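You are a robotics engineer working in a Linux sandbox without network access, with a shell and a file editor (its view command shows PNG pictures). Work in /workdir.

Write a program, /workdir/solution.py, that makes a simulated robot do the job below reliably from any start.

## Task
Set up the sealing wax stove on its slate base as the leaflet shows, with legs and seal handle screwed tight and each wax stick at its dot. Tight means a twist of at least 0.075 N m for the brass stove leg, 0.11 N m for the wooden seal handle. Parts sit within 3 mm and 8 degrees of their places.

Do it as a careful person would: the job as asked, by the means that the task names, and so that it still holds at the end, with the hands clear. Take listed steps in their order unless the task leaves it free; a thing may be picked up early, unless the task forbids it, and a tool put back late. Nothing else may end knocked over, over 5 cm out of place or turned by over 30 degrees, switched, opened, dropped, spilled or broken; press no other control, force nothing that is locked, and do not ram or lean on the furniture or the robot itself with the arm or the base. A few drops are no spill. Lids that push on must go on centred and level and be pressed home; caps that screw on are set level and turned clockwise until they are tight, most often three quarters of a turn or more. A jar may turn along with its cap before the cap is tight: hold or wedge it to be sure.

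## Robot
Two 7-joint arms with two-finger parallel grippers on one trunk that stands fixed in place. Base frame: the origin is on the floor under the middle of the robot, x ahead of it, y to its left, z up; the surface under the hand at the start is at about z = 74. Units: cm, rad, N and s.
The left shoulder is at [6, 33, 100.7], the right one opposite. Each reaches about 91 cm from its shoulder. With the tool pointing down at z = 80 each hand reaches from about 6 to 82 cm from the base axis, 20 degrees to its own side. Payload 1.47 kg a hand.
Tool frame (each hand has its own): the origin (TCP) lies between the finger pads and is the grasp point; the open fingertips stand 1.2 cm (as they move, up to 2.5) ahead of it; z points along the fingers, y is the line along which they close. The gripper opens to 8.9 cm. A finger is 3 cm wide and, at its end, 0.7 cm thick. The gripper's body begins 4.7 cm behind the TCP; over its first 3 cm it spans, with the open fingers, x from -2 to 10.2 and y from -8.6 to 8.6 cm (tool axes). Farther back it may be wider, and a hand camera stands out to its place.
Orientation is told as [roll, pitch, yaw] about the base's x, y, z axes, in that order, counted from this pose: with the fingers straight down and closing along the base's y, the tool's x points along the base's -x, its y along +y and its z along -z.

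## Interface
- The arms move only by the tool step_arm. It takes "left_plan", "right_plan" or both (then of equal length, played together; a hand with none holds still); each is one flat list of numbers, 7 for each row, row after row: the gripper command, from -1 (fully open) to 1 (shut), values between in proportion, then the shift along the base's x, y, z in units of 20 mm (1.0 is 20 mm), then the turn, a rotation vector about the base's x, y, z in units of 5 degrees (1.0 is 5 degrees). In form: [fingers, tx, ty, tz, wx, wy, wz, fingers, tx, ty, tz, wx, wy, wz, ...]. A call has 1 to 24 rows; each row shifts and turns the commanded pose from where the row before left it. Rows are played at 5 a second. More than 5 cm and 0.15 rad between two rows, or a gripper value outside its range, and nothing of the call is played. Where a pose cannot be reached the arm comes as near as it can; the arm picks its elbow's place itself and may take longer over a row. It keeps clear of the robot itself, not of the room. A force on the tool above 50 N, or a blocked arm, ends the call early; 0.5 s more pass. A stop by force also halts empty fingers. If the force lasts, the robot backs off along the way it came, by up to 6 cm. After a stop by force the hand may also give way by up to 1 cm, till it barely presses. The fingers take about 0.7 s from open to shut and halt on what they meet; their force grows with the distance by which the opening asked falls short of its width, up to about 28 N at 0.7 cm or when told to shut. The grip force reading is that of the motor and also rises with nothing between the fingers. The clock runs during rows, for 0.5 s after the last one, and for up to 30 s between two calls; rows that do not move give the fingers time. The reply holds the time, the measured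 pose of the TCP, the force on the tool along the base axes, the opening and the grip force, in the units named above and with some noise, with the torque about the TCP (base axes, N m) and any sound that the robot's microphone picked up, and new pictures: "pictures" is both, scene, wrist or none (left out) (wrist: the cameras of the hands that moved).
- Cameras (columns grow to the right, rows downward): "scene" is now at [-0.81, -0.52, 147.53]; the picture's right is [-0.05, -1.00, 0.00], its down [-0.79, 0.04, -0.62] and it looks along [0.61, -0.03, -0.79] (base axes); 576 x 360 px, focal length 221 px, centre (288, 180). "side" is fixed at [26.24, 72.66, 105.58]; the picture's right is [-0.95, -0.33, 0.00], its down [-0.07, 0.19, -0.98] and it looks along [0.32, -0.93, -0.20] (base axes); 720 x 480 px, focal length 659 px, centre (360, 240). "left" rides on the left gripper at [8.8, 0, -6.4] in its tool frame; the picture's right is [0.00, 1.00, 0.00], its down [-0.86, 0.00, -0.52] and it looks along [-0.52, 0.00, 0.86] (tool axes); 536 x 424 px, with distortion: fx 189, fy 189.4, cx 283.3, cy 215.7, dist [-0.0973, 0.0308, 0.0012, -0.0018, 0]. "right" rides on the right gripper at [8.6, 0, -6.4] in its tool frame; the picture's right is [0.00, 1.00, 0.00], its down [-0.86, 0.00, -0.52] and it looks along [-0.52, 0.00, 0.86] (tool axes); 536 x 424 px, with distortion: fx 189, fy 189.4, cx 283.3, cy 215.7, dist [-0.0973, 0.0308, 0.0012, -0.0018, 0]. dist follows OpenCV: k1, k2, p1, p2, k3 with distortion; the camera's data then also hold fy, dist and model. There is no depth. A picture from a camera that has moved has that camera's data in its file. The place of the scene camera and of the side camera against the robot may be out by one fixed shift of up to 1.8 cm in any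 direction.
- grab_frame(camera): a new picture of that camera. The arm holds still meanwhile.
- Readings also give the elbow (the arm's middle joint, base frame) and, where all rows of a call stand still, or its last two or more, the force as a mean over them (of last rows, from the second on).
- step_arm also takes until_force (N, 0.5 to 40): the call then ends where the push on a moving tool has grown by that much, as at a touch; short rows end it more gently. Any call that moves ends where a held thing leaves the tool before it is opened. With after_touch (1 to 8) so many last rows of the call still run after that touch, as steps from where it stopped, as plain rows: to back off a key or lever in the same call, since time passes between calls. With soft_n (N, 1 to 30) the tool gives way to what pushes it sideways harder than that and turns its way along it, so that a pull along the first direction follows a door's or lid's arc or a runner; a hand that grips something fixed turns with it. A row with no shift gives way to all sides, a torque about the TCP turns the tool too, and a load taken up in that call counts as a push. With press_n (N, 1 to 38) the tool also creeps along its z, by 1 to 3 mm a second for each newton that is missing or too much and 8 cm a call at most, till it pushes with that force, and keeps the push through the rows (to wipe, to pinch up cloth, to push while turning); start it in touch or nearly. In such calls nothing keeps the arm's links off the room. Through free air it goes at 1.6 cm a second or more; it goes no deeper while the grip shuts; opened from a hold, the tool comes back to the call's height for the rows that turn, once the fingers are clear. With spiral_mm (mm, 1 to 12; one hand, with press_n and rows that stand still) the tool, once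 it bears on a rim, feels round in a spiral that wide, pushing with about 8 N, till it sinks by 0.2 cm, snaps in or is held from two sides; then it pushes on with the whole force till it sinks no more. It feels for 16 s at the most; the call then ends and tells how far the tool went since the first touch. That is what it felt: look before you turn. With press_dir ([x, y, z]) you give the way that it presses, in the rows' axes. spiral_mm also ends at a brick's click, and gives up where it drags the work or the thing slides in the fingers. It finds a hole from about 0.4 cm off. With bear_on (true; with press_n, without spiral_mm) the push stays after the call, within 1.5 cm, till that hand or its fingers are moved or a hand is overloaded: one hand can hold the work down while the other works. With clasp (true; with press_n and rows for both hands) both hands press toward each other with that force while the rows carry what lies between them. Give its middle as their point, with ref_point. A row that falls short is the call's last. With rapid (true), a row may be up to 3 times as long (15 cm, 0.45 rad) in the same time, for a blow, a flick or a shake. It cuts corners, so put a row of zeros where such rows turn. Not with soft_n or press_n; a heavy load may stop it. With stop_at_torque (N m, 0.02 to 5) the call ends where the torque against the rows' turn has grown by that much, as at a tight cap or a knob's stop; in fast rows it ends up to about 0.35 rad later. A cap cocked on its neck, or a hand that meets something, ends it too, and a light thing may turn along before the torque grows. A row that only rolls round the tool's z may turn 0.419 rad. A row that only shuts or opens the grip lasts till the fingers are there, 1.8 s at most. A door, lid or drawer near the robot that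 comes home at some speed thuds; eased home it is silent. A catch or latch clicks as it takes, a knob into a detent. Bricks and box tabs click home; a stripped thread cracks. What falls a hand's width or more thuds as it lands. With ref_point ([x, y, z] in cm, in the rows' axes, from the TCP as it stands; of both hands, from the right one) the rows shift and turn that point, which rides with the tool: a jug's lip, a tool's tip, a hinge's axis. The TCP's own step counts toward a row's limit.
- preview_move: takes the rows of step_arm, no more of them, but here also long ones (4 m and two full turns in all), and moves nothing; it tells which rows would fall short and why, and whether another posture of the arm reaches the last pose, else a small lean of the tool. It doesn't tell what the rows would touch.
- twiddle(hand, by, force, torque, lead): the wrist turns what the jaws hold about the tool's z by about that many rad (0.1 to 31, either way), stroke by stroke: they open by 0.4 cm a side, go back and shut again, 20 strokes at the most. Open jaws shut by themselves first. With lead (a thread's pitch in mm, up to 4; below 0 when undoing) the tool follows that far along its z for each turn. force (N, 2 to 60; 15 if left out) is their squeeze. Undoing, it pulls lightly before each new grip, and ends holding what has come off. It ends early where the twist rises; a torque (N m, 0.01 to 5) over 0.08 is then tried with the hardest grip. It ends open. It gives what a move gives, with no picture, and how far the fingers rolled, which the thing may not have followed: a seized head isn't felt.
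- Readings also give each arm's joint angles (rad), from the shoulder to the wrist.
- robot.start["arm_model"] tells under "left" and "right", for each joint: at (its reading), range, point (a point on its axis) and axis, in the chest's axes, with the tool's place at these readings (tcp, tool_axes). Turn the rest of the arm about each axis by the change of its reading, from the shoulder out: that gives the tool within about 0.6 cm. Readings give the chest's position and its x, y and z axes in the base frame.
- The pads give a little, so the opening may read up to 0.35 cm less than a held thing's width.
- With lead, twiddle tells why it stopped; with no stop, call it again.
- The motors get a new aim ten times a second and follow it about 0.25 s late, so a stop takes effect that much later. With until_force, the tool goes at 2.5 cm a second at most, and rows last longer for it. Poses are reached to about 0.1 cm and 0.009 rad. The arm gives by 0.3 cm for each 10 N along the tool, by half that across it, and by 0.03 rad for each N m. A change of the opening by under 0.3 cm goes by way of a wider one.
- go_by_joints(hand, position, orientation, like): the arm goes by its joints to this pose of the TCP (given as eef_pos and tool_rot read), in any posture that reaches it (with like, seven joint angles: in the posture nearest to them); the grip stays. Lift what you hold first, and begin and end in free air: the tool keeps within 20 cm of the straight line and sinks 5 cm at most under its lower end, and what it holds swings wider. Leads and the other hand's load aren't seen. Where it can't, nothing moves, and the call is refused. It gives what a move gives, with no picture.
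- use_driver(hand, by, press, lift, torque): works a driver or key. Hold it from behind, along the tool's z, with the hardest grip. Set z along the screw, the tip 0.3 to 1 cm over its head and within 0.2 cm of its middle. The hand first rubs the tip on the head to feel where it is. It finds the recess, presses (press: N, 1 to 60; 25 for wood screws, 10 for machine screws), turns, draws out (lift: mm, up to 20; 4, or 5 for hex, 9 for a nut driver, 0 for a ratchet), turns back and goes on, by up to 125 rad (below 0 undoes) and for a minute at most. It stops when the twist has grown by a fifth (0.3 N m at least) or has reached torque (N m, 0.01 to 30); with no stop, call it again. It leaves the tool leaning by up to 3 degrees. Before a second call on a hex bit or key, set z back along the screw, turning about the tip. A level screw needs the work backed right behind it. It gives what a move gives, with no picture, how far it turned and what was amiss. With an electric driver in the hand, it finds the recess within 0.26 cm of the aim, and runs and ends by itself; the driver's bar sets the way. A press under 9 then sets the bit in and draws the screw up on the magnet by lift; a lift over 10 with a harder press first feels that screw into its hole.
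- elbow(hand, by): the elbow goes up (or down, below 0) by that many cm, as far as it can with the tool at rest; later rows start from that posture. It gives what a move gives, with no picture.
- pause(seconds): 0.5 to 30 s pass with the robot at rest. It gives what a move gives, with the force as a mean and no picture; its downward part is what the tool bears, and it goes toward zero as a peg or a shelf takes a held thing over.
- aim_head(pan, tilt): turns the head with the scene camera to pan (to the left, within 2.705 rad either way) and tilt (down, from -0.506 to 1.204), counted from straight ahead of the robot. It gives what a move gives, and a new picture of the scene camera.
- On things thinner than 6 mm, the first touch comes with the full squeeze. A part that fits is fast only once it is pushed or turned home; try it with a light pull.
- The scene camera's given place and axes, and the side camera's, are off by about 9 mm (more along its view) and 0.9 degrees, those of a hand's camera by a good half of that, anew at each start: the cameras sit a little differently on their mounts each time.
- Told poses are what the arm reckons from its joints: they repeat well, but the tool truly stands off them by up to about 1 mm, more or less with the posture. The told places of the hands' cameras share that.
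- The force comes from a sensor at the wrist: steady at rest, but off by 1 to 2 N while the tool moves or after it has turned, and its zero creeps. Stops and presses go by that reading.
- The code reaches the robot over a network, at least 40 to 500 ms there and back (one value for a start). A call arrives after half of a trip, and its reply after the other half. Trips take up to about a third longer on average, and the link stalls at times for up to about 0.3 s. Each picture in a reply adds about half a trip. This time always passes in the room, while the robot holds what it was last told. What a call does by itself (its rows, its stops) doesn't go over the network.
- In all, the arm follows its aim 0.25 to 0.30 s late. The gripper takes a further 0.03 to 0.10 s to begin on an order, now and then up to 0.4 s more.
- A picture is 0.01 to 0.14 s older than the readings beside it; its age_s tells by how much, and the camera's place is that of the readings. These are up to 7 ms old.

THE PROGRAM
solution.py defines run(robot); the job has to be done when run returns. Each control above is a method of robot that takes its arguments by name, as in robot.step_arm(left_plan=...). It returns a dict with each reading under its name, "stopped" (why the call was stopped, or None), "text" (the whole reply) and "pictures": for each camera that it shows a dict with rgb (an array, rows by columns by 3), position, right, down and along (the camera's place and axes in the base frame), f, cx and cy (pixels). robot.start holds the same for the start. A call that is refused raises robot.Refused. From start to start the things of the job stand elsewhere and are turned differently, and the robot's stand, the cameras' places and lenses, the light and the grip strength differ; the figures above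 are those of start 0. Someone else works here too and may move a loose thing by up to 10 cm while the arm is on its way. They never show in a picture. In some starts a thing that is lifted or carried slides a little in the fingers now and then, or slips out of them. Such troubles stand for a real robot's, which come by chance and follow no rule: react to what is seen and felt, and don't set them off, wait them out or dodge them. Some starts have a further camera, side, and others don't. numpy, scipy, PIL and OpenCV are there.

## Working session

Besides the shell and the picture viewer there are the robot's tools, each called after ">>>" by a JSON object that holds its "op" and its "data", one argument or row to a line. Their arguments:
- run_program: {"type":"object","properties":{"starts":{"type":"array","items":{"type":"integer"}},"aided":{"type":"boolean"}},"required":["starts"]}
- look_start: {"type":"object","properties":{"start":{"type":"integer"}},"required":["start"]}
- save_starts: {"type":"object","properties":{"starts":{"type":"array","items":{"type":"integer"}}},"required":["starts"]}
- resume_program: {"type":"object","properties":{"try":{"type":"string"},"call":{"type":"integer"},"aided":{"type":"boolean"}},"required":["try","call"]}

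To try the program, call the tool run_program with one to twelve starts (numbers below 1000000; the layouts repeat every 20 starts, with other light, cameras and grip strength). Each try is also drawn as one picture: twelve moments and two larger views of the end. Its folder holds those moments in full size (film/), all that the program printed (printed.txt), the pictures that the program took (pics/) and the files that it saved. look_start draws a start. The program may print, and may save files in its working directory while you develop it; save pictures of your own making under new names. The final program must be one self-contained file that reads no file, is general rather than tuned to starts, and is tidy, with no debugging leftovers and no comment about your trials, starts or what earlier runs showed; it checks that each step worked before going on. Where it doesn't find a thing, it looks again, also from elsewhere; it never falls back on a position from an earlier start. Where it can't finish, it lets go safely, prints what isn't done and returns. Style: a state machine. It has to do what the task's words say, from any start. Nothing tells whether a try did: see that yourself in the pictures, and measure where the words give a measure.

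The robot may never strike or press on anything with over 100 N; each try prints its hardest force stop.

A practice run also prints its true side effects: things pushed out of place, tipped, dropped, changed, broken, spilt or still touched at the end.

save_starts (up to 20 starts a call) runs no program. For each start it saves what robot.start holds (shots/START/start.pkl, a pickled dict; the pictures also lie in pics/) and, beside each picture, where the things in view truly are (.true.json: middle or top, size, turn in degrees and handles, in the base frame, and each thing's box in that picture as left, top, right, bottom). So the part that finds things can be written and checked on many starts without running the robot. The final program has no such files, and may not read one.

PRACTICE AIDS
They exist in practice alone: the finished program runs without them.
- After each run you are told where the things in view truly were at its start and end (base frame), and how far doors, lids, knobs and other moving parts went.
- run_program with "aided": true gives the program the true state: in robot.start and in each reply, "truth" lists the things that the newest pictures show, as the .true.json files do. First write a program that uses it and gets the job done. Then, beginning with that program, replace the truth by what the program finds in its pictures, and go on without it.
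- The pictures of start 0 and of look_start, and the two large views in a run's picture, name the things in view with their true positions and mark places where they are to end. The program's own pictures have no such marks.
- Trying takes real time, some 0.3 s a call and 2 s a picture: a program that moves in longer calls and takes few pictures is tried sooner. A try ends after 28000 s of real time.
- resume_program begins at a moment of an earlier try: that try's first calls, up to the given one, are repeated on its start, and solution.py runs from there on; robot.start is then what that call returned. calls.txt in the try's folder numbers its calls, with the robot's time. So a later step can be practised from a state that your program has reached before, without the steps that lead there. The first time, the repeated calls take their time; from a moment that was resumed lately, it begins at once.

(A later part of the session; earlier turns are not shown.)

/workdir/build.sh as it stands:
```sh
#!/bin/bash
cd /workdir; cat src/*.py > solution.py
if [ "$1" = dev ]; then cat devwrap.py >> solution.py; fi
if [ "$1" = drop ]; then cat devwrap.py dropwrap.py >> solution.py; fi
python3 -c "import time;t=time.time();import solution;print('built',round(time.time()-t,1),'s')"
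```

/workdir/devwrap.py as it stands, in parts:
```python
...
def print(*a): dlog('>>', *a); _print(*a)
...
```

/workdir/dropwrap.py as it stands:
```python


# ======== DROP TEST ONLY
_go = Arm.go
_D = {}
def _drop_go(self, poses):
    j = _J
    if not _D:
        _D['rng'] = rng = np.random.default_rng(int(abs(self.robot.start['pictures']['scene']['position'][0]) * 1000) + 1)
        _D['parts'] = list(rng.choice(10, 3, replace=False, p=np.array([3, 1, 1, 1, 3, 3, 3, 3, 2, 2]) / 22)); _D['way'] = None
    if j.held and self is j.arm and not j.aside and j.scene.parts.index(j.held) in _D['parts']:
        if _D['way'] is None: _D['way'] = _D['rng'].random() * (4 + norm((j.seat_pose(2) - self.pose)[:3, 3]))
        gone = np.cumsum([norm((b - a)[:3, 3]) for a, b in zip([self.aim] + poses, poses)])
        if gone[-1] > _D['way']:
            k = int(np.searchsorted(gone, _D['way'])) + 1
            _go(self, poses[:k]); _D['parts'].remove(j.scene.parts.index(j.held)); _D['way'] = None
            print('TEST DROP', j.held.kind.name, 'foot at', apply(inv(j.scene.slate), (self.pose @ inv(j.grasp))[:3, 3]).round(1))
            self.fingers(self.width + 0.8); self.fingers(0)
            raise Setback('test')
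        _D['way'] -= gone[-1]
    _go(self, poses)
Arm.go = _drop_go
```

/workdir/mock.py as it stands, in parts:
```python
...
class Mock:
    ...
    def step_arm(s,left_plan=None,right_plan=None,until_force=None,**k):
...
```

```bash
cd /workdir && cat > solution.py <<'EOF'
import numpy as np
def run(robot):
    r = robot.start
    print([l for l in r["text"].split("\n") if not l.startswith(("left_", "right_", "chest", "truth"))])
    hand = min(("left", "right"), key=lambda h: r[h + "_eef_pos"][2])
    def show(tag, r):
        tr = r["truth"]; tr = tr["things"] if isinstance(tr, dict) else tr
        near = [t["yaw"] for t in tr if "centre" in t and np.hypot(*(np.array(t["centre"][:2]) - r[hand + "_eef_pos"][:2])) < 1]
        print(tag, round(np.degrees(r[hand + "_tool_rot"][2]), 1), r[hand + "_ft_torque"][2], near, end=" | ")
    def step(g, wz, n=3):
        return robot.step_arm(**{hand + "_plan": [g, 0, 0, 0, 0, 0, wz] + [g, 0, 0, 0, 0, 0, 0] * n}, pictures="wrist")
    show("open", step(0.45, 0))
    show("shut", step(1, 0, 5))
    for i in range(14):
        show("ccw", step(1, 0.3))
EOF
cp solution.py probe_tight.py
```

```text
(no output)
```

>>> {"op": "resume_program", "data": {
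  "try": "017_start100",
  "call": 90,
  "aided": true
}}

```text
start 100: the program ran to its end; ended at 280 s after 16 calls; force stops 0; side effects: wax leg0 is still touched; picture: runs/019_start100/film.png
truly, at the start (base frame, cm): unlit tea light middle [73.1, 20.6, 74.7], turned -86.0 degrees; copper trivet middle [41.9, 11.6, 75.1], turned -141.0 degrees; melting spoon middle [44.8, -11.9, 75.3], turned -110.0 degrees; square brass seal middle [51.3, -22.4, 76.4], turned -81.0 degrees; red wax stick middle [63.2, -30.0, 78.8], turned -90.0 degrees; green wax stick middle [63.2, -37.0, 78.8], turned -90.0 degrees; brass stove leg middle [65.7, 5.5, 78.0], turned -90.0 degrees; brass stove leg middle [65.7, 10.5, 78.0], turned -90.0 degrees; brass stove leg middle [65.7, 15.5, 78.0], turned -90.0 degrees; wooden seal handle middle [53.8, -36.2, 78.4], turned -172.0 degrees; wax stove board middle [57.2, -12.0, 75.3], turned -90.0 degrees; slate stove base middle [62.7, -12.0, 79.4], turned -90.0 degrees
truly, at the end (base frame, cm): unlit tea light middle [62.8, -9.2, 77.3], turned -116.0 degrees; copper trivet middle [41.8, 11.6, 75.1], turned -142.0 degrees; melting spoon middle [44.8, -11.9, 75.2], turned -113.0 degrees; square brass seal middle [51.3, -22.4, 76.4], turned -81.0 degrees; red wax stick middle [63.2, -30.0, 78.8], turned -90.0 degrees; green wax stick middle [63.2, -37.0, 78.8], turned -90.0 degrees; brass stove leg middle [65.7, -7.5, 80.0], turned -61.0 degrees; brass stove leg middle [65.7, 10.5, 78.0], turned -90.0 degrees; brass stove leg middle [65.7, 15.5, 78.0], turned -90.0 degrees; wooden seal handle middle [53.8, -36.2, 78.4], turned -172.0 degrees; slate stove base middle [62.7, -12.0, 79.4], turned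 -90.0 degrees; wax stove board middle [57.2, -12.0, 75.3], turned -90.0 degrees; wax stove leaflet middle [84.2, -12.0, 87.3], turned -90.0 degrees
['t: 253.8', 'head pan, tilt: [-0.002, 0.951]', 'fingers rolled: 0.017', 'strokes: 2', 'stopped: the twist at the wrist rose to the torque asked for']
open -113.6 0.02 [-81.0] | shut -113.6 0.03 [-81.0] | ccw -112.1 -0.08 [-80.0] | ccw -110.7 -0.08 [-78.0] | ccw -109.4 -0.07 [-77.0] | ccw -107.7 -0.04 [-75.0] | ccw -106.1 -0.04 [-74.0] | ccw -104.7 -0.03 [-73.0] | ccw -103.3 -0.04 [-71.0] | ccw -101.8 -0.04 [-70.0] | ccw -100.3 -0.03 [-68.0] | ccw -98.8 -0.03 [-67.0] | ccw -97.4 -0.03 [-65.0] | ccw -95.8 -0.01 [-64.0] | ccw -94.1 0.0 [-62.0] | ccw -92.7 0.01 [-61.0] |
```

>>> {"op": "resume_program", "data": {
  "try": "017_start109",
  "call": 246,
  "aided": true
}}

```text
start 109: the program ran to its end; ended at 740 s after 16 calls; force stops 0; side effects: wax handle is still touched; picture: runs/020_start109/film.png
truly, at the start (base frame, cm): unlit tea light middle [61.4, 18.6, 75.3], turned 17.0 degrees; copper trivet middle [58.4, 29.1, 74.6], turned -13.0 degrees; melting spoon middle [40.2, 7.3, 75.7], turned 89.0 degrees; square brass seal middle [32.5, -22.6, 75.3], turned 131.0 degrees; red wax stick middle [53.2, -25.0, 78.8], turned -90.0 degrees; green wax stick middle [53.2, -32.0, 78.8], turned -90.0 degrees; brass stove leg middle [55.7, 10.5, 78.0], turned -90.0 degrees; brass stove leg middle [55.7, 15.5, 78.0], turned -90.0 degrees; brass stove leg middle [55.7, 20.5, 78.0], turned -90.0 degrees; wooden seal handle middle [49.5, -28.9, 78.4], turned -80.0 degrees; slate stove base middle [52.7, -7.0, 79.4], turned -90.0 degrees; wax stove board middle [47.2, -7.0, 75.3], turned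 -90.0 degrees; wax stove leaflet middle [74.2, -7.0, 87.3], turned -90.0 degrees
truly, at the end (base frame, cm): unlit tea light middle [52.6, -4.2, 77.3], turned -14.0 degrees; copper trivet middle [52.7, -5.0, 82.7], turned -90.0 degrees; melting spoon middle [52.6, -0.4, 83.1], turned -90.0 degrees; square brass seal middle [52.7, -12.8, 77.6], turned -178.0 degrees; red wax stick middle [53.2, -25.0, 78.8], turned -90.0 degrees; green wax stick middle [53.2, -32.0, 78.8], turned -90.0 degrees; brass stove leg middle [55.6, -2.5, 80.0], turned -100.0 degrees; brass stove leg middle [52.7, -7.6, 80.0], turned -96.0 degrees; brass stove leg middle [49.7, -2.5, 80.0], turned -114.0 degrees; wooden seal handle middle [52.7, -12.8, 81.5], turned -51.0 degrees; slate stove base middle [52.7, -7.0, 79.4], turned -90.0 degrees; wax stove board middle [47.2, -7.0, 75.3], turned -90.0 degrees; wax stove leaflet middle [74.2, -7.0, 87.3], turned -90.0 degrees
['t: 715.8', 'head pan, tilt: [-0.002, 0.948]', 'fingers rolled: 3.194', 'strokes: 4', 'stopped: the twist at the wrist rose to the torque asked for']
open -151.6 0.01 [-178.0, -64.0] | shut -151.6 0.0 [-178.0, -64.0] | ccw -150.4 -0.16 [-178.0, -64.0] | ccw -148.9 -0.13 [-178.0, -64.0] | ccw -147.3 -0.16 [-178.0, -64.0] | ccw -146.1 -0.17 [-178.0, -64.0] | ccw -144.4 -0.18 [-178.0, -63.0] | ccw -142.7 -0.19 [-178.0, -62.0] | ccw -141.5 -0.18 [-178.0, -60.0] | ccw -140.0 -0.18 [-178.0, -59.0] | ccw -138.3 -0.19 [-178.0, -58.0] | ccw -136.9 -0.18 [-178.0, -57.0] | ccw -135.4 -0.16 [-178.0, -55.0] | ccw -133.8 -0.15 [-178.0, -54.0] | ccw -132.4 -0.15 [-178.0, -52.0] | ccw -130.8 -0.13 [-178.0, -51.0] |
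```

```bash
cd /workdir && ./build.sh && md5sum solution.py; cp solution.py final_017.py.bak
```

```text
built 0.7 s
9e3b90e0026c3a05305784d8b6c898fe  solution.py
```

>>> {"op": "run_program", "data": {
  "starts": [112,113,114,115,116,117,118,119,5003,20407,731208,999985]
}}

```text
start 112: the program ran to its end; ended at 841 s after 357 calls; force stops 0; side effects: none; picture: runs/021_start112/film.png
truly, at the start (base frame, cm): unlit tea light middle [48.5, 14.8, 75.8], turned -21.0 degrees; copper trivet middle [56.6, 36.8, 75.1], turned 142.0 degrees; melting spoon middle [46.7, -28.5, 74.7], turned 164.0 degrees; square brass seal middle [53.2, -17.6, 76.4], turned -152.0 degrees; red wax stick middle [63.2, -15.0, 78.8], turned -90.0 degrees; green wax stick middle [63.2, -22.0, 78.8], turned -90.0 degrees; brass stove leg middle [65.7, 20.5, 78.0], turned -90.0 degrees; brass stove leg middle [65.7, 25.5, 78.0], turned -90.0 degrees; brass stove leg middle [65.7, 30.5, 78.0], turned -90.0 degrees; wooden seal handle middle [56.6, -24.7, 78.4], turned -88.0 degrees; wax stove board middle [57.2, 3.0, 75.3], turned -90.0 degrees; slate stove base middle [62.7, 3.0, 79.4], turned -90.0 degrees
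truly, at the end (base frame, cm): unlit tea light middle [62.7, 5.8, 77.3], turned -20.0 degrees; copper trivet middle [61.9, 6.3, 82.7], turned 150.0 degrees; melting spoon middle [62.7, 9.7, 83.1], turned -90.0 degrees; square brass seal middle [62.7, -2.8, 77.6], turned -178.0 degrees; red wax stick middle [65.7, -8.2, 79.4], turned -91.0 degrees; green wax stick middle [59.7, -8.2, 79.4], turned -89.0 degrees; brass stove leg middle [65.6, 7.5, 80.0], turned -105.0 degrees; brass stove leg middle [62.7, 2.4, 80.0], turned -105.0 degrees; brass stove leg middle [59.7, 7.5, 80.0], turned -120.0 degrees; wooden seal handle middle [62.7, -2.8, 81.5], turned -68.0 degrees
The tea light did not go in.
Setback: stopped in row 7 (left hand): the held thing left the tool; the commanded pose is now the measured one.
The stove is set up.

start 113: the program ran to its end; ended at 805 s after 310 calls; force stops 0; side effects: none; picture: runs/021_start113/film.png
truly, at the start (base frame, cm): unlit tea light middle [57.9, 23.4, 75.8], turned -77.0 degrees; copper trivet middle [60.8, 33.8, 75.8], turned -63.0 degrees; melting spoon middle [48.9, -7.6, 75.0], turned 99.0 degrees; square brass seal middle [56.2, -12.4, 76.4], turned 78.0 degrees; red wax stick middle [68.2, -15.0, 78.8], turned -90.0 degrees; green wax stick middle [68.2, -22.0, 78.8], turned -90.0 degrees; brass stove leg middle [70.7, 20.5, 78.0], turned -90.0 degrees; brass stove leg middle [70.7, 25.5, 78.0], turned -90.0 degrees; brass stove leg middle [70.7, 30.5, 78.0], turned -90.0 degrees; wooden seal handle middle [59.0, -27.2, 78.4], turned 95.0 degrees; wax stove board middle [62.2, 3.0, 75.3], turned -90.0 degrees; slate stove base middle [67.7, 3.0, 79.4], turned -90.0 degrees
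truly, at the end (base frame, cm): unlit tea light middle [67.6, 5.8, 77.3], turned -92.0 degrees; copper trivet middle [67.6, 4.9, 82.7], turned -90.0 degrees; melting spoon middle [67.6, 9.7, 83.1], turned -89.0 degrees; square brass seal middle [67.6, -2.8, 77.6], turned 91.0 degrees; red wax stick middle [70.6, -8.1, 79.4], turned -88.0 degrees; green wax stick middle [64.7, -8.2, 79.4], turned -90.0 degrees; brass stove leg middle [70.6, 7.5, 80.0], turned -100.0 degrees; brass stove leg middle [64.7, 7.5, 80.0], turned -104.0 degrees; brass stove leg middle [67.6, 2.4, 80.0], turned -118.0 degrees; wooden seal handle middle [67.6, -2.8, 81.5], turned 113.0 degrees
The tea light did not go in.
The stove is set up.

start 114: the program ran to its end; ended at 852 s after 322 calls; force stops 0; side effects: none; picture: runs/021_start114/film.png
truly, at the start (base frame, cm): unlit tea light middle [53.7, 17.7, 75.8], turned 38.0 degrees; copper trivet middle [42.9, 24.7, 75.7], turned 74.0 degrees; melting spoon middle [38.7, 1.3, 75.3], turned 28.0 degrees; square brass seal middle [47.5, -17.1, 76.4], turned 132.0 degrees; red wax stick middle [58.2, -20.0, 78.8], turned -90.0 degrees; green wax stick middle [58.2, -27.0, 78.8], turned -90.0 degrees; brass stove leg middle [60.7, 15.5, 78.0], turned -90.0 degrees; brass stove leg middle [60.7, 20.5, 78.0], turned -90.0 degrees; brass stove leg middle [60.7, 25.5, 78.0], turned -90.0 degrees; wooden seal handle middle [49.0, -23.3, 78.4], turned -9.0 degrees; wax stove board middle [52.2, -2.0, 75.3], turned -90.0 degrees; slate stove base middle [57.7, -2.0, 79.4], turned -90.0 degrees
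truly, at the end (base frame, cm): unlit tea light middle [57.6, 0.8, 77.3], turned 23.0 degrees; copper trivet middle [58.4, 1.2, 82.7], turned 30.0 degrees; melting spoon middle [57.7, 4.6, 83.1], turned -91.0 degrees; square brass seal middle [57.7, -7.7, 77.6], turned 92.0 degrees; red wax stick middle [60.7, -13.1, 79.4], turned -90.0 degrees; green wax stick middle [54.7, -13.1, 79.4], turned -89.0 degrees; brass stove leg middle [60.6, 2.6, 80.0], turned -106.0 degrees; brass stove leg middle [57.6, -2.5, 80.0], turned -105.0 degrees; brass stove leg middle [54.7, 2.5, 80.0], turned -120.0 degrees; wooden seal handle middle [57.7, -7.7, 81.5], turned 15.0 degrees
Setback: the stove leg has slipped in the fingers.
Setback: stopped in row 1 (left hand): the held thing left the tool; the commanded pose is now the measured one.
The stove is set up.

start 115: the program ran to its end; ended at 825 s after 305 calls; force stops 0; side effects: none; picture: runs/021_start115/film.png
truly, at the start (base frame, cm): unlit tea light middle [38.1, -14.2, 75.3], turned -103.0 degrees; copper trivet middle [50.7, 13.3, 75.7], turned 16.0 degrees; melting spoon middle [52.9, -33.9, 75.7], turned 95.0 degrees; square brass seal middle [45.8, -20.4, 76.4], turned -3.0 degrees; red wax stick middle [58.2, -25.0, 78.8], turned -90.0 degrees; green wax stick middle [58.2, -32.0, 78.8], turned -90.0 degrees; brass stove leg middle [60.7, 10.5, 78.0], turned -90.0 degrees; brass stove leg middle [60.7, 15.5, 78.0], turned -90.0 degrees; brass stove leg middle [60.7, 20.5, 78.0], turned -90.0 degrees; wooden seal handle middle [36.2, -28.3, 77.3], turned 101.0 degrees; wax stove board middle [52.2, -7.0, 75.3], turned -90.0 degrees; slate stove base middle [57.7, -7.0,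 79.4], turned -90.0 degrees
truly, at the end (base frame, cm): unlit tea light middle [57.6, -4.1, 77.3], turned -118.0 degrees; copper trivet middle [58.4, -3.7, 82.7], turned 30.0 degrees; melting spoon middle [57.6, -0.3, 83.1], turned -90.0 degrees; square brass seal middle [57.7, -12.7, 77.6], turned 2.0 degrees; red wax stick middle [60.7, -18.1, 79.4], turned -90.0 degrees; green wax stick middle [54.7, -18.2, 79.4], turned -90.0 degrees; brass stove leg middle [60.6, -2.4, 80.0], turned -103.0 degrees; brass stove leg middle [54.7, -2.4, 80.0], turned -105.0 degrees; brass stove leg middle [57.7, -7.5, 80.0], turned -119.0 degrees; wooden seal handle middle [57.7, -12.7, 81.5], turned 117.0 degrees
The stove is set up.

start 116: the program ran to its end; ended at 873 s after 313 calls; force stops 0; side effects: none; picture: runs/021_start116/film.png
truly, at the start (base frame, cm): unlit tea light middle [32.1, 6.4, 74.7], turned -134.0 degrees; copper trivet middle [42.1, 15.5, 75.7], turned -111.0 degrees; melting spoon middle [42.4, -46.6, 74.6], turned -11.0 degrees; square brass seal middle [42.3, -18.0, 76.4], turned -24.0 degrees; red wax stick middle [53.2, -30.0, 78.8], turned -90.0 degrees; green wax stick middle [53.2, -37.0, 78.8], turned -90.0 degrees; brass stove leg middle [55.7, 5.5, 78.0], turned -90.0 degrees; brass stove leg middle [55.7, 10.5, 78.0], turned -90.0 degrees; brass stove leg middle [55.7, 15.5, 78.0], turned -90.0 degrees; wooden seal handle middle [40.9, -33.7, 78.4], turned 41.0 degrees; slate stove base middle [52.7, -12.0, 79.4], turned -90.0 degrees; wax stove board middle [47.2, -12.0, 75.3], turned -90.0 degrees; wax stove leaflet middle [74.2, -12.0, 87.3], turned -90.0 degrees
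truly, at the end (base frame, cm): unlit tea light middle [52.7, -9.3, 77.3], turned -149.0 degrees; copper trivet middle [52.8, -10.1, 82.7], turned -90.0 degrees; melting spoon middle [52.8, -5.3, 83.1], turned -90.0 degrees; square brass seal middle [52.7, -17.8, 77.6], turned -88.0 degrees; red wax stick middle [55.7, -23.2, 79.4], turned -90.0 degrees; green wax stick middle [49.8, -23.2, 79.4], turned -90.0 degrees; brass stove leg middle [55.6, -7.5, 80.0], turned -105.0 degrees; brass stove leg middle [49.8, -7.5, 80.0], turned -105.0 degrees; brass stove leg middle [52.7, -12.6, 80.0], turned -120.0 degrees; wooden seal handle middle [52.7, -17.8, 81.5], turned 61.0 degrees
The stove is set up.

start 117: the program ran to its end; ended at 848 s after 313 calls; force stops 0; side effects: none; picture: runs/021_start117/film.png
truly, at the start (base frame, cm): unlit tea light middle [27.3, 11.9, 74.7], turned 57.0 degrees; copper trivet middle [61.1, 26.1, 74.6], turned 58.0 degrees; melting spoon middle [54.5, -33.5, 74.8], turned 67.0 degrees; square brass seal middle [27.3, -17.8, 75.3], turned 60.0 degrees; red wax stick middle [48.2, -20.0, 78.8], turned -90.0 degrees; green wax stick middle [48.2, -27.0, 78.8], turned -90.0 degrees; brass stove leg middle [50.7, 15.5, 78.0], turned -90.0 degrees; brass stove leg middle [50.7, 20.5, 78.0], turned -90.0 degrees; brass stove leg middle [50.7, 25.5, 78.0], turned -90.0 degrees; wooden seal handle middle [33.5, -22.3, 78.4], turned 150.0 degrees; slate stove base middle [47.7, -2.0, 79.4], turned -90.0 degrees; wax stove leaflet middle [69.2, -2.0, 87.3], turned -90.0 degrees; wax stove board middle [42.2, -2.0, 75.3], turned -90.0 degrees
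truly, at the end (base frame, cm): unlit tea light middle [47.7, 0.7, 77.3], turned 42.0 degrees; copper trivet middle [48.4, 1.2, 82.7], turned 30.0 degrees; melting spoon middle [47.7, 4.7, 83.1], turned -90.0 degrees; square brass seal middle [47.7, -7.8, 77.6], turned 1.0 degrees; red wax stick middle [50.7, -13.2, 79.4], turned -89.0 degrees; green wax stick middle [44.7, -13.2, 79.4], turned -89.0 degrees; brass stove leg middle [50.6, 2.5, 80.0], turned -102.0 degrees; brass stove leg middle [47.7, -2.6, 80.0], turned -112.0 degrees; brass stove leg middle [44.7, 2.5, 80.0], turned -118.0 degrees; wooden seal handle middle [47.7, -7.8, 81.5], turned 172.0 degrees
The melting spoon has moved, or the hand's shade hides it; looking again.
The stove is set up.

start 118: the program ran to its end; ended at 871 s after 336 calls; force stops 0; side effects: none; picture: runs/021_start118/film.png
truly, at the start (base frame, cm): unlit tea light middle [70.6, 28.4, 74.7], turned 140.0 degrees; copper trivet middle [62.5, 26.3, 75.2], turned 92.0 degrees; melting spoon middle [49.2, -5.9, 75.3], turned -101.0 degrees; square brass seal middle [46.7, -15.6, 75.3], turned -125.0 degrees; red wax stick middle [68.2, -25.0, 78.8], turned -90.0 degrees; green wax stick middle [68.2, -32.0, 78.8], turned -90.0 degrees; brass stove leg middle [70.7, 10.5, 78.0], turned -90.0 degrees; brass stove leg middle [70.7, 15.5, 78.0], turned -90.0 degrees; brass stove leg middle [70.7, 20.5, 78.0], turned -90.0 degrees; wooden seal handle middle [48.6, -33.8, 77.3], turned 84.0 degrees; wax stove board middle [62.2, -7.0, 75.3], turned -90.0 degrees; slate stove base middle [67.7, -7.0, 79.4], turned -90.0 degrees
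truly, at the end (base frame, cm): unlit tea light middle [67.8, -4.2, 77.3], turned 124.0 degrees; copper trivet middle [68.4, -3.8, 82.7], turned 30.0 degrees; melting spoon middle [67.7, -0.3, 83.1], turned -90.0 degrees; square brass seal middle [67.7, -12.8, 77.6], turned -179.0 degrees; red wax stick middle [70.7, -18.2, 79.4], turned -92.0 degrees; green wax stick middle [64.7, -18.2, 79.4], turned -88.0 degrees; brass stove leg middle [70.7, -2.5, 80.0], turned -113.0 degrees; brass stove leg middle [64.8, -2.5, 80.0], turned -104.0 degrees; brass stove leg middle [67.7, -7.6, 80.0], turned -119.0 degrees; wooden seal handle middle [67.7, -12.8, 81.5], turned 99.0 degrees
The stove is set up.

start 119: the program ran to its end; ended at 762 s after 297 calls; force stops 0; side effects: none; picture: runs/021_start119/film.png
truly, at the start (base frame, cm): unlit tea light middle [49.3, 15.2, 75.8], turned 17.0 degrees; copper trivet middle [38.8, 8.1, 75.5], turned -91.0 degrees; melting spoon middle [46.5, -11.1, 75.7], turned 61.0 degrees; square brass seal middle [55.3, -23.5, 76.4], turned -88.0 degrees; red wax stick middle [58.2, -20.0, 78.8], turned -90.0 degrees; green wax stick middle [58.2, -27.0, 78.8], turned -90.0 degrees; brass stove leg middle [60.7, 15.5, 78.0], turned -90.0 degrees; brass stove leg middle [60.7, 20.5, 78.0], turned -90.0 degrees; brass stove leg middle [60.7, 25.5, 78.0], turned -90.0 degrees; wooden seal handle middle [52.3, -28.0, 78.4], turned 136.0 degrees; wax stove board middle [52.2, -2.0, 75.3], turned -90.0 degrees; slate stove base middle [57.7, -2.0, 79.4], turned -90.0 degrees; wax stove leaflet middle [79.2, -2.0, 87.3], turned -90.0 degrees
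truly, at the end (base frame, cm): unlit tea light middle [57.7, 0.7, 77.3], turned 2.0 degrees; copper trivet middle [57.7, -0.1, 82.7], turned -90.0 degrees; melting spoon middle [57.7, 4.7, 83.1], turned -90.0 degrees; square brass seal middle [57.7, -7.8, 77.6], turned -88.0 degrees; red wax stick middle [60.7, -13.2, 79.4], turned -90.0 degrees; green wax stick middle [54.7, -13.2, 79.4], turned -89.0 degrees; brass stove leg middle [60.6, 2.5, 80.0], turned -99.0 degrees; brass stove leg middle [57.7, -2.6, 80.0], turned -97.0 degrees; brass stove leg middle [54.7, 2.5, 80.0], turned -111.0 degrees; wooden seal handle middle [57.7, -7.8, 81.5], turned 153.0 degrees
The stove is set up.

start 5003: the program ran to its end; ended at 727 s after 295 calls; force stops 0; side effects: none; picture: runs/021_start5003/film.png
truly, at the start (base frame, cm): unlit tea light middle [32.0, 11.7, 74.7], turned 160.0 degrees; copper trivet middle [39.7, 23.0, 75.7], turned -63.0 degrees; melting spoon middle [36.4, -13.7, 75.2], turned 161.0 degrees; square brass seal middle [45.3, -26.4, 76.4], turned 156.0 degrees; red wax stick middle [53.2, -25.0, 78.8], turned -90.0 degrees; green wax stick middle [53.2, -32.0, 78.8], turned -90.0 degrees; brass stove leg middle [55.7, 10.5, 78.0], turned -90.0 degrees; brass stove leg middle [55.7, 15.5, 78.0], turned -90.0 degrees; brass stove leg middle [55.7, 20.5, 78.0], turned -90.0 degrees; wooden seal handle middle [47.2, -31.1, 78.4], turned -102.0 degrees; wax stove board middle [47.2, -7.0, 75.3], turned -90.0 degrees; slate stove base middle [52.7, -7.0, 79.4], turned -90.0 degrees; wax stove leaflet middle [74.2, -7.0, 87.3], turned -90.0 degrees
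truly, at the end (base frame, cm): unlit tea light middle [52.6, -4.1, 77.3], turned 145.0 degrees; copper trivet middle [52.7, -4.9, 82.7], turned -90.0 degrees; melting spoon middle [52.7, 0.0, 83.1], turned -90.0 degrees; square brass seal middle [52.7, -12.7, 77.6], turned -179.0 degrees; red wax stick middle [55.7, -18.1, 79.4], turned -90.0 degrees; green wax stick middle [49.7, -18.1, 79.4], turned -91.0 degrees; brass stove leg middle [55.6, -2.4, 80.0], turned -101.0 degrees; brass stove leg middle [52.7, -7.5, 80.0], turned -105.0 degrees; brass stove leg middle [49.7, -2.4, 80.0], turned -116.0 degrees; wooden seal handle middle [52.7, -12.7, 81.5], turned -80.0 degrees
The stove is set up.

start 20407: the program ran to its end; ended at 829 s after 326 calls; force stops 0; side effects: none; picture: runs/021_start20407/film.png
truly, at the start (base frame, cm): unlit tea light middle [48.5, 16.9, 75.4], turned 119.0 degrees; copper trivet middle [79.4, 21.8, 74.6], turned -11.0 degrees; melting spoon middle [54.7, -7.1, 76.4], turned -90.0 degrees; square brass seal middle [63.1, -23.3, 76.4], turned 2.0 degrees; red wax stick middle [68.2, -25.0, 78.8], turned -90.0 degrees; green wax stick middle [68.2, -32.0, 78.8], turned -90.0 degrees; brass stove leg middle [70.7, 10.5, 78.0], turned -90.0 degrees; brass stove leg middle [70.7, 15.5, 78.0], turned -90.0 degrees; brass stove leg middle [70.7, 20.5, 78.0], turned -90.0 degrees; wooden seal handle middle [65.4, -28.8, 78.4], turned -172.0 degrees; wax stove board middle [62.2, -7.0, 75.3], turned -90.0 degrees; slate stove base middle [67.7, -7.0, 79.4], turned -90.0 degrees
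truly, at the end (base frame, cm): unlit tea light middle [67.7, -4.2, 77.3], turned 107.0 degrees; copper trivet middle [67.6, -5.0, 82.7], turned -90.0 degrees; melting spoon middle [67.6, -0.1, 83.1], turned -90.0 degrees; square brass seal middle [67.7, -12.8, 77.6], turned 2.0 degrees; red wax stick middle [70.7, -18.1, 79.4], turned -91.0 degrees; green wax stick middle [64.7, -18.1, 79.4], turned -89.0 degrees; brass stove leg middle [70.6, -2.5, 80.0], turned -114.0 degrees; brass stove leg middle [64.7, -2.5, 80.0], turned -100.0 degrees; brass stove leg middle [67.7, -7.6, 80.0], turned -117.0 degrees; wooden seal handle middle [67.7, -12.8, 81.5], turned -153.0 degrees
The stove is set up.

start 731208: the program ran to its end; ended at 897 s after 342 calls; force stops 0; side effects: none; picture: runs/021_start731208/film.png
truly, at the start (base frame, cm): unlit tea light middle [68.8, 37.8, 74.7], turned 94.0 degrees; copper trivet middle [51.8, 4.0, 75.7], turned 21.0 degrees; melting spoon middle [52.8, -7.7, 75.7], turned 144.0 degrees; square brass seal middle [61.2, -19.9, 76.4], turned 115.0 degrees; red wax stick middle [68.2, -15.0, 78.8], turned -90.0 degrees; green wax stick middle [68.2, -22.0, 78.8], turned -90.0 degrees; brass stove leg middle [70.7, 20.5, 78.0], turned -90.0 degrees; brass stove leg middle [70.7, 25.5, 78.0], turned -90.0 degrees; brass stove leg middle [70.7, 30.5, 78.0], turned -90.0 degrees; wooden seal handle middle [55.8, -31.4, 75.1], turned 168.0 degrees; wax stove board middle [62.2, 3.0, 75.3], turned -90.0 degrees; slate stove base middle [67.7, 3.0, 79.4], turned -90.0 degrees
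truly, at the end (base frame, cm): unlit tea light middle [67.6, 5.9, 77.3], turned 62.0 degrees; copper trivet middle [68.4, 6.2, 82.7], turned 30.0 degrees; melting spoon middle [67.7, 9.7, 83.1], turned -90.0 degrees; square brass seal middle [67.6, -2.8, 77.6], turned 91.0 degrees; red wax stick middle [70.7, -8.1, 79.4], turned -90.0 degrees; green wax stick middle [64.7, -8.2, 79.4], turned -90.0 degrees; brass stove leg middle [70.6, 7.5, 80.0], turned -104.0 degrees; brass stove leg middle [67.6, 2.4, 80.0], turned -104.0 degrees; brass stove leg middle [64.7, 7.5, 80.0], turned -104.0 degrees; wooden seal handle middle [67.6, -2.8, 81.5], turned -87.0 degrees
The tea light has moved, or the hand's shade hides it; looking again.
The stove is set up.

start 999985: the program ran to its end; ended at 819 s after 301 calls; force stops 0; side effects: none; picture: runs/021_start999985/film.png
truly, at the start (base frame, cm): unlit tea light middle [42.4, -6.1, 74.7], turned -81.0 degrees; copper trivet middle [68.4, 29.7, 74.6], turned 89.0 degrees; melting spoon middle [45.1, 3.2, 75.4], turned -56.0 degrees; square brass seal middle [47.0, -27.0, 76.4], turned -61.0 degrees; red wax stick middle [63.2, -25.0, 78.8], turned -90.0 degrees; green wax stick middle [63.2, -32.0, 78.8], turned -90.0 degrees; brass stove leg middle [65.7, 10.5, 78.0], turned -90.0 degrees; brass stove leg middle [65.7, 15.5, 78.0], turned -90.0 degrees; brass stove leg middle [65.7, 20.5, 78.0], turned -90.0 degrees; wooden seal handle middle [40.5, -31.6, 77.3], turned 22.0 degrees; wax stove board middle [57.2, -7.0, 75.3], turned -90.0 degrees; slate stove base middle [62.7, -7.0, 79.4], turned -90.0 degrees
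truly, at the end (base frame, cm): unlit tea light middle [62.6, -4.2, 77.3], turned -111.0 degrees; copper trivet middle [63.4, -3.7, 82.7], turned 30.0 degrees; melting spoon middle [62.7, -0.3, 83.1], turned -90.0 degrees; square brass seal middle [62.7, -12.7, 77.6], turned -88.0 degrees; red wax stick middle [65.7, -18.1, 79.4], turned -91.0 degrees; green wax stick middle [59.7, -18.1, 79.4], turned -91.0 degrees; brass stove leg middle [65.6, -2.4, 80.0], turned -105.0 degrees; brass stove leg middle [62.7, -7.5, 80.0], turned -107.0 degrees; brass stove leg middle [59.7, -2.4, 80.0], turned -105.0 degrees; wooden seal handle middle [62.7, -12.7, 81.5], turned 39.0 degrees
The stove is set up.
```

```bash
cd /workdir; cat src/25_models.py src/27_kinds.py; python3 - <<'EOF'
import json
d=json.load(open('shots/0/pics/000_scene.true.json'))
print(d.keys())
for t in d['things']: print({k:v for k,v in t.items() if k!='box'})
print({k:v for k,v in d.items() if k!='things'})
EOF
```

```text
# Each part has its origin in the middle of its foot, with z upward as it stands on the stove.
THIRDS = [yaw(angle) for angle in circle(3)]
TEA_LIGHT = Shape(rod(1.9, 0, 1.5, None), lathe([(1.88, 1.46), (0, 1.46)], "white", sides=32), turned=True)
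LEG = Shape(lathe([(0, 0), (0.65, 0), (0.65, 3.15), (0.74, 3.15), (0.74, 4.95), (0.3, 4.95), (0.3, 5.65), (0.15, 5.8),
                   (0, 5.8)], "brass"), turned=True)
TRIVET = Shape(hoop(1.57, 2.1, 0, 1.2, "copper"),
               *[hoop(0.39, 0.74, 0, 0.42, "copper", third @ shift(3.4)) for third in THIRDS],
               *[block(1.0, 0.94, 0, 0.4, "copper", third @ shift(2.45)) for third in THIRDS])
SPOON = Shape(lathe([(0, 0), (0.9, 0), (1.3, 0.4), (1.3, 1.1), (1.84, 1.1), (1.84, 1.25), (0, 1.25)], "brass"),
              block(2.6, 0.57, 1.1, 1.25, "brass", shift(-2.95)),
              rod(0.5, 4.12, 9.55, "rosewood", shift(z=1.17) @ pitch(-PI / 2)))
SPOON_FLIP = shift(z=1.17) @ roll(PI) @ shift(z=-1.17)
SEAL = Shape(block(2.34, 2.34, 0, 1.42, "brass"),
             lathe([(0, 1.4), (0.65, 1.4), (0.65, 1.8), (0.36, 1.8), (0.36, 2.6), (0, 2.6)], "brass"))
HANDLE = Shape(rod(0.76, 0, 1.2, "brass"),
               lathe([(0, 1.2), (0.78, 1.2), (0.66, 1.8), (0.6, 2.4), (0.65, 3.1), (0.87, 3.8), (1.12, 4.5),
                      (1.2, 5.2), (1.21, 5.8), (1.14, 6.35), (0.62, 6.65), (0, 6.7)], "rosewood"), turned=True)
RED_STICK = Shape(block(1.1, 1.1, 0, 7.5, "red"))
GREEN_STICK = Shape(block(1.1, 1.1, 0, 7.5, "green"))
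STICK_FLIP = shift(z=7.5) @ roll(PI)

# The slate and the board have their origins in the middle of their tops, with x away from the robot.
STOVE = shift(0, 2.8)
STUDS = [STOVE @ yaw(angle * DEG) @ shift(3.4) for angle in (30, 270, 150)]
POCKET = shift(0, -5.8)
SOCKETS = [shift(3, -11.2), shift(-3, -11.2)]
DOTS = [shift(3, -9.65), shift(-3, -9.65)]
FORK = shift(0, 11.2)
SLATE_SIZE, BOARD_SIZE = np.array([11, 25.6, 2]), np.array([25, 62, 1.1])
SLATE_ON_BOARD = shift(5.5, 0, SLATE_SIZE[2])
SLATE = Shape(block(*SLATE_SIZE[:2], -SLATE_SIZE[2], 0, None), spacing=0.4)
SLATE_FITTINGS = Shape(*[rod(0.3, 0, 1, None, stud) for stud in STUDS],
                       rod(0.3, 0, 5.3, None, FORK), block(1.9, 0.8, 5.2, 6.6, None, FORK))
HOLDERS = [shift(6, -18), shift(6, -25)]
BOARD = Shape(block(*BOARD_SIZE[:2], -BOARD_SIZE[2], 0, None), spacing=0.4)
BOARD_FITTINGS = Shape(hoop(1.4, 1.9, 0, 1.6, None, shift(-7.5, -4)), block(2, 0.6, 0, 1.2, None, shift(-7.5, 4.4)),
                       rod(0.35, 0, 0.8, None, shift(-6, -25)),
                       *[block(1.9, 1.9, 0, 1.5, None, holder) for holder in HOLDERS],
                       *[rod(0.28, 0, 0.8, None, shift(8.5, y)) for y in (17.5, 22.5, 27.5)])
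LEAFLET = Shape(block(0.3, 42, 0, 29.3, None, shift(17.5, 0, -BOARD_SIZE[2]) @ pitch(24 * DEG)), spacing=0.7)


# ---------------------------------------------------------------- the parts and their places

@dataclass(eq=False)
class Grip:
    width: float         # between the fingers
    pinches: list        # where the pads may meet the part, in the tool's axes
    depths: tuple        # how far past that point the fingertips may reach


@dataclass(eq=False)
class Kind:
    name: str
    shape: Shape
    stuff: str           # the colour that it is searched by
    rests: list          # the ways in which it may stand or lie
    turns: list          # the turns that leave it as it is
    grips: list          # the first is for seating it, the others only for getting it out of a corner
    entry: float         # how far above its seat it begins to go in
    proud: float = 0.0   # how far above its seat it may be when it is let go
    torque: float = 0.0  # what counts as tight, in N m
    lead: float = 0.0    # of its thread, in mm


@dataclass(eq=False)
class Part:
    kind: Kind
    seat: np.ndarray         # its place, in the slate's frame
    pose: np.ndarray = None  # where it was last seen
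    lost: bool = True
    done: bool = False
    turned: float = 0.0      # how far it has been screwed on
    backed_off: bool = False
    tries: int = 0

    @property
    def middle(self):
        return apply(self.pose, self.kind.shape.middle)


def spun(count, pose=np.eye(4), span=360):
    return [yaw(angle * span / 360) @ pose for angle in circle(count)]


def pinched_at(heights, count):
    return [pinch for height in np.ravel(heights) for pinch in spun(count, shift(z=height) @ TOOL_DOWN)]


def end_to_end(length):
    return Grip(length, spun(24, shift(z=length / 2) @ roll(PI / 2)), (0.5, 0.3))


TEA_LIGHT_KIND = Kind(
    "tea light", TEA_LIGHT, "white", spun(1) + spun(12, pitch(PI / 2)), spun(24),
    [Grip(3.8, pinched_at(1.1, 24), (0.45, 0.3))], entry=0.5)
LEG_KIND = Kind(
    "stove leg", LEG, "brass", spun(1) + spun(24, pitch(PI / 2)), spun(24),
    [Grip(1.44, pinched_at(4.05, 24), (1.1, 0.5, 0.3)), Grip(1.3, pinched_at(0.8, 24), (0.45, 0.3)), end_to_end(5.8)],
    entry=1.0, proud=0.3, torque=0.075, lead=1.0)
TRIVET_KIND = Kind(
    "trivet", TRIVET, "copper", spun(8, span=120) + spun(8, roll(PI), 120), spun(3),
    [Grip(4.2, pinched_at(1.0, 36), (0.7, 0.5, 0.3)), Grip(4.2, pinched_at(0.4, 36), (0.5, 0.3))], entry=0.8)
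SPOON_KIND = Kind(
    "melting spoon", SPOON, "rosewood", spun(30, pitch(-5 * DEG)) + spun(30, pitch(4 * DEG) @ roll(PI)), spun(1),
    [Grip(1.0, [shift(x, 0, 1.17) @ roll(angle) @ pinch for x in (-5, -6, -7.5) for angle in circle(24)
                for pinch in pinched_at(0, 2)], (0.6, 0.45, 0.3)),
     Grip(3.68, pinched_at(1.17, 24), (0.7, 0.4))], entry=1.1)
SEAL_KIND = Kind(
    "seal", SEAL, "brass", spun(4, span=90) + spun(12, pitch(PI / 2)) + spun(12, pitch(125 * DEG)), spun(4),
    [Grip(2.4, pinched_at(1.15, 4), (0.45, 0.3)), Grip(0.72, pinched_at(2.3, 12), (0.4,))], entry=0.8, proud=0.2)
HANDLE_KIND = Kind(
    "seal handle", HANDLE, "rosewood", spun(1) + spun(24, pitch(85 * DEG)), spun(24),
    [Grip(2.44, pinched_at(5.5, 24), (1.2, 0.75, 0.5)), Grip(1.52, pinched_at(0.7, 24), (0.5, 0.3)), end_to_end(6.7)],
    entry=0.8, proud=0.36, torque=0.11, lead=1.25)
STICK_KINDS = {colour: Kind(
    f"{colour} wax stick", shape, colour, spun(3, span=90) + spun(12, pitch(PI / 2), 180), spun(4),
    [Grip(1.1, pinched_at(5.6, 4), (1.2, 0.45, 0.25)), Grip(1.1, pinched_at((0.6, 2, 3.75, 6.9), 4), (0.45, 0.25)),
     end_to_end(7.5)], entry=1.4)
    for colour, shape in (("red", RED_STICK), ("green", GREEN_STICK))}

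BEARS = {LEG_KIND: SPOON_KIND, TRIVET_KIND: SPOON_KIND, SEAL_KIND: HANDLE_KIND}


def leaflet_steps(dot_colours):
    return [Part(TEA_LIGHT_KIND, STOVE @ shift(z=-0.5)),
            *[Part(LEG_KIND, stud) for stud in STUDS],
            Part(TRIVET_KIND, STOVE @ shift(z=5.0) @ yaw(30 * DEG)),
            Part(SPOON_KIND, STOVE @ shift(z=5.2) @ yaw(-PI / 2)),
            Part(SEAL_KIND, POCKET @ shift(z=-0.8)),
            Part(HANDLE_KIND, POCKET @ shift(z=1.0)),
            *[Part(STICK_KINDS[colour], socket @ shift(z=-1.4)) for colour, socket in zip(dot_colours, SOCKETS)]]


dict_keys(['time_s', 'things'])
{'name': 'unlit tea light', 'centre': [73.1, 20.6, 74.7], 'size': [3.8, 3.8, 1.5], 'yaw': -86.0, 'tilt': 0, 'foot_top_z': [74.0, 75.5]}
{'name': 'copper trivet', 'centre': [41.9, 11.6, 75.1], 'size': [6.6, 7.4, 1.2], 'yaw': -141.0, 'tilt': 15, 'foot_top_z': [73.3, 76.9]}
{'name': 'melting spoon', 'centre': [44.8, -11.9, 75.3], 'size': [11.4, 3.5, 1.7], 'yaw': -110.0, 'tilt': 28, 'foot_top_z': [73.7, 76.9]}
{'name': 'square brass seal', 'centre': [51.3, -22.4, 76.4], 'size': [2.4, 2.4, 2.6], 'yaw': -81.0, 'tilt': 0, 'foot_top_z': [75.1, 77.7]}
{'name': 'red wax stick', 'centre': [63.2, -30.0, 78.8], 'size': [1.1, 1.1, 7.5], 'yaw': -90.0, 'tilt': 0, 'foot_top_z': [75.1, 82.6]}
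{'name': 'green wax stick', 'centre': [63.2, -37.0, 78.8], 'size': [1.1, 1.1, 7.5], 'yaw': -90.0, 'tilt': 0, 'foot_top_z': [75.1, 82.6]}
{'name': 'brass stove leg', 'centre': [65.7, 5.5, 78.0], 'size': [1.4, 1.4, 5.8], 'yaw': -90.0, 'tilt': 0, 'foot_top_z': [75.1, 80.9]}
{'name': 'brass stove leg', 'centre': [65.7, 10.5, 78.0], 'size': [1.4, 1.4, 5.8], 'yaw': -90.0, 'tilt': 0, 'foot_top_z': [75.1, 80.9]}
{'name': 'brass stove leg', 'centre': [65.7, 15.5, 78.0], 'size': [1.4, 1.4, 5.8], 'yaw': -90.0, 'tilt': 0, 'foot_top_z': [75.1, 80.9]}
{'name': 'wooden seal handle', 'centre': [53.8, -36.2, 78.4], 'size': [2.5, 2.5, 6.7], 'yaw': -172.0, 'tilt': 0, 'foot_top_z': [75.1, 81.8]}
{'name': 'wax stove board', 'centre': [57.2, -12.0, 75.3], 'size': [62.0, 25.0, 2.7], 'yaw': -90.0, 'tilt': 0, 'foot_top_z': [74.0, 76.7]}
{'name': 'slate stove base', 'centre': [62.7, -12.0, 79.4], 'size': [25.6, 11.0, 8.6], 'yaw': -90.0, 'tilt': 0, 'foot_top_z': [75.1, 83.7]}
{'time_s': 0.0}
```

```bash
cd /workdir && ls runs/021_start5003/pics | tail -8; ls runs/021_start5003/film; cat start0/pics/000_scene.json | head -c 1500
```

```text
320_right.json
320_right.png
322_right.json
322_right.png
324_right.json
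324_right.png
326_right.json
326_right.png
00_0s.png
01_17s.png
02_37s.png
03_75s.png
04_94s.png
05_113s.png
06_202s.png
07_307s.png
08_414s.png
09_514s.png
10_645s.png
11_727s.png
{"position": [-0.81, -0.52, 147.53], "right": [-0.0547, -0.9985, 0.0], "down": [-0.7866, 0.0431, -0.6159], "along": [0.615, -0.0337, -0.7878], "f": 220.7, "cx": 288.0, "cy": 180.0, "age_s": 0.115}
```

```bash
cd /workdir && cat devwrap.py; cat endcheck.py; grep -h -i "spoon" runs/016_start53/printed.txt | cut -c1-220 | head -20; ls runs/016_start53
```

```text
# ======== DEV ONLY
import pickle, time, traceback
np.set_printoptions(precision=2, suppress=True, linewidth=200)
_LOG = []
def dlog(*a): _LOG.append(' '.join(str(x) for x in a))
_print = print
def print(*a): dlog('>>', *a); _print(*a)
class Rec:
    def __init__(s, robot):
        s.r, s.Refused, s.start, s.calls, s.t, s.truth = robot, robot.Refused, robot.start, [], 0, []
        s.note('start', {}, robot.start)
    def note(s, n, kw, r):
        if isinstance(r, dict):
            s.t = r.get('t', s.t); tr = r.get('truth')
            if tr and r.get('pictures'): s.truth = tr['things'] if isinstance(tr, dict) else tr
            extra = [l for l in r['text'].split('\n') if l and not l.startswith(('left_', 'right_', 'chest', 'head', 'truth', 't:', 'taken', 'stops so')) and 'joints allow' not in l and 'as was asked' not in l]
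            if extra: dlog('     #%d' % len(s.calls), n, ' / '.join(extra).replace('; the commanded pose is now the measured one', '')[:260])
            r = {**r, 'pictures': {c: {k: v for k, v in p.items() if k != 'rgb'} for c, p in r['pictures'].items()}}
        s.calls.append((n, kw, r))
    def __getattr__(s, n):
        def f(**kw):
            try: r = getattr(s.r, n)(**kw)
            except s.Refused as e:
                s.note(n, kw, str(e)); dlog('   REFUSED', n, e); raise
            s.note(n, kw, r); return r
        return f
def _terr(job, part):
    key = {'seal': 'brass seal'}.get(part.kind.name, part.kind.name); sh = part.kind.shape
    mid = (sh.corners.max(0) + sh.corners.min(0)) / 2
    b = job.scene.board[:3, 3]; off = b - [round(b[0] - 2.2) + 2.2, round(b[1]), 75.1]
    c = [(apply(part.pose @ tn, mid) - off - t['centre'], t) for t in job.robot.truth if key in t['name'] for tn in part.kind.turns]
    s = f'at {apply(part.pose, mid) - off} tilt {tilt(part.pose) / DEG:.1f}'
    if not c: return s
    e, t = min(c, key=lambda x: norm(x[0]))
    return s + f" err {e} true tilt {t['tilt']}" + ('' if sh.turned else f" dyaw {wrap((np.arctan2(part.pose[1, 0], part.pose[0, 0]) - t['yaw'] * DEG) * len(part.kind.turns)) / len(part.kind.turns) / DEG:.1f}")
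def _after(cls, name, fn):
    old = getattr(cls, name)
    def new(self, *a, **k):
        r = old(self, *a, **k); fn(self, r, *a, **k); return r
    new.__name__ = name; setattr(cls, name, new)
_SNAPS = []
def _snap(j):
    s = j.scene
    if not s or not s.parts: return None
    return dict(board=s.board, slate=s.slate, parts=[(p.pose, p.lost, p.done, p.tries, p.turned) for p in s.parts], part=j.part and s.parts.index(j.part), held=bool(j.held), grasp=j.grasp, hold_width=j.hold_width, side_up=j.side_up, arm=j.arms.index(j.arm), cal=[(a.mount, a.offset) for a in j.arms], plan=j.plan and (j.plan.cost, j.arms.index(j.plan.arm), *j.plan[2:]), misses=j.misses)
def _state(name):
    old = getattr(Job, name)
    def new(self):
        global _J; _J = self
        _SNAPS.append((len(self.robot.calls) - 1, name, _snap(self)))
        dlog(f'[{len(self.robot.calls) - 1}] t={self.robot.t:.0f} cpu={time.process_time():.0f} {name}', self.part.kind.name if self.part else ''); return old(self)
    setattr(Job, name, new)
for _n in 'find_table calibrate_cameras survey locate choose_move pick seat set_aside put_down regrip screw review recover finish'.split(): _state(_n)
_after(Job, 'find_parts', lambda j, r: [dlog('   ', p.kind.name, 'LOST' if p.lost else _terr(j, p)) for p in j.scene.parts if not p.done])
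_after(Job, 'calibrate_cameras', lambda j, r: dlog('    slate', j.scene.slate[:3, 3], 'offset', j.arms[1].offset))
def _q(p, vs, pose=None): return np.array([quality(p.kind.shape, p.pose if pose is None else pose, [v]) for v in vs])
_after(Scene, 'track', lambda s, r, p, vs: (p is _J.part or not r) and dlog('    track', p.kind.name, r, _q(p, vs), _terr(_J, p)))
_after(Scene, 'search', lambda s, r, p, vs, c, rad, *a: rad < 99 and dlog('    search', p.kind.name, r, _q(p, vs), _terr(_J, p)))
_after(Scene, 'seated', lambda s, r, p, vs: dlog('    seated', p.kind.name, r, _q(p, vs), 'off seat', p.pose[:3, 3] - (s.slate @ p.seat)[:3, 3], _terr(_J, p)))
_after(Job, 'measure_hold', lambda j, r, **k: dlog('    hold: vs plan', apply(inv(j.grasp), j.part.kind.shape.middle) - apply(inv(j.plan.grasp), j.part.kind.shape.middle), turn_between(inv(j.plan.grasp), inv(j.grasp)) / DEG, _terr(j, j.part), 'slate', j.scene.slate[:3, 3]))
_after(Job, 'side_view', lambda j, r, *a: dlog('    SIDE VIEW', r is not None))
_after(Job, 'insert', lambda j, r: dlog('    sunk', r, [n for n, k, _ in j.robot.calls[-4:] for n in [k.get('until_force')] if n], j.arm.pose[:3, 3] - j.seat_pose(0)[:3, 3], 'F', j.arm.read('ft_force')))
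_pm = plan_move
def plan_move(scene, part, grip, arms, goals):
    t = time.time(); p = _pm(scene, part, grip, arms, goals)
    dlog('    plan', p and f'{p.arm.hand} cost {p.cost:.2f} tcp {p.grasp[:3, 3]} lean {180 - tilt(p.grasp) / DEG:.0f} slant {180 - tilt(part.pose @ p.grasp) / DEG:.0f} open {p.opening:.1f} twist {p.arm.chain.twist(part.pose @ p.grasp):.1f}>{p.arm.chain.twist(p.goal @ p.grasp):.1f}', f'{time.time() - t:.1f}s'); return p
_run = run
def run(robot):
    rec = Rec(robot)
    try: _run(rec)
    except Exception: print(traceback.format_exc()[-900:])
    finally:
        pickle.dump(rec.calls, open('calls.pkl', 'wb')); pickle.dump(_SNAPS, open('snaps.pkl', 'wb')); open('log.txt', 'w').write('\n'.join(_LOG) + '\n')
import sys,glob,pickle,numpy as np
for d in sorted(glob.glob(f'runs/{sys.argv[1]}*')):
    C=pickle.load(open(d+'/calls.pkl','rb'));last={};heard=[];fmax=0
    for i,(n,k,r) in enumerate(C):
        if not isinstance(r,dict): continue
        if 'heard' in r['text']: heard.append(i)
        for h in('left','right'):
            if h+'_ft_force' in r: fmax=max(fmax,np.linalg.norm(r[h+'_ft_force']))
        tr=r.get('truth')
        if tr and r.get('pictures'):
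            for t in (tr['things'] if isinstance(tr,dict) else tr): last[t['name']]=t
    S=np.array(last['slate stove base']['centre'])
    print(d[5:],'slate',S[:2],last['slate stove base']['yaw'],'spoon',(np.array(last['melting spoon']['centre'])-S)[:2].round(2),'tilts',[t['tilt'] for n,t in sorted(last.items()) if 'leaflet' not in n],'heard',heard,'Fmax',round(fmax))
calls.pkl
calls.txt
film
film.png
log.txt
pics
printed.txt
snaps.pkl
solution.py
```

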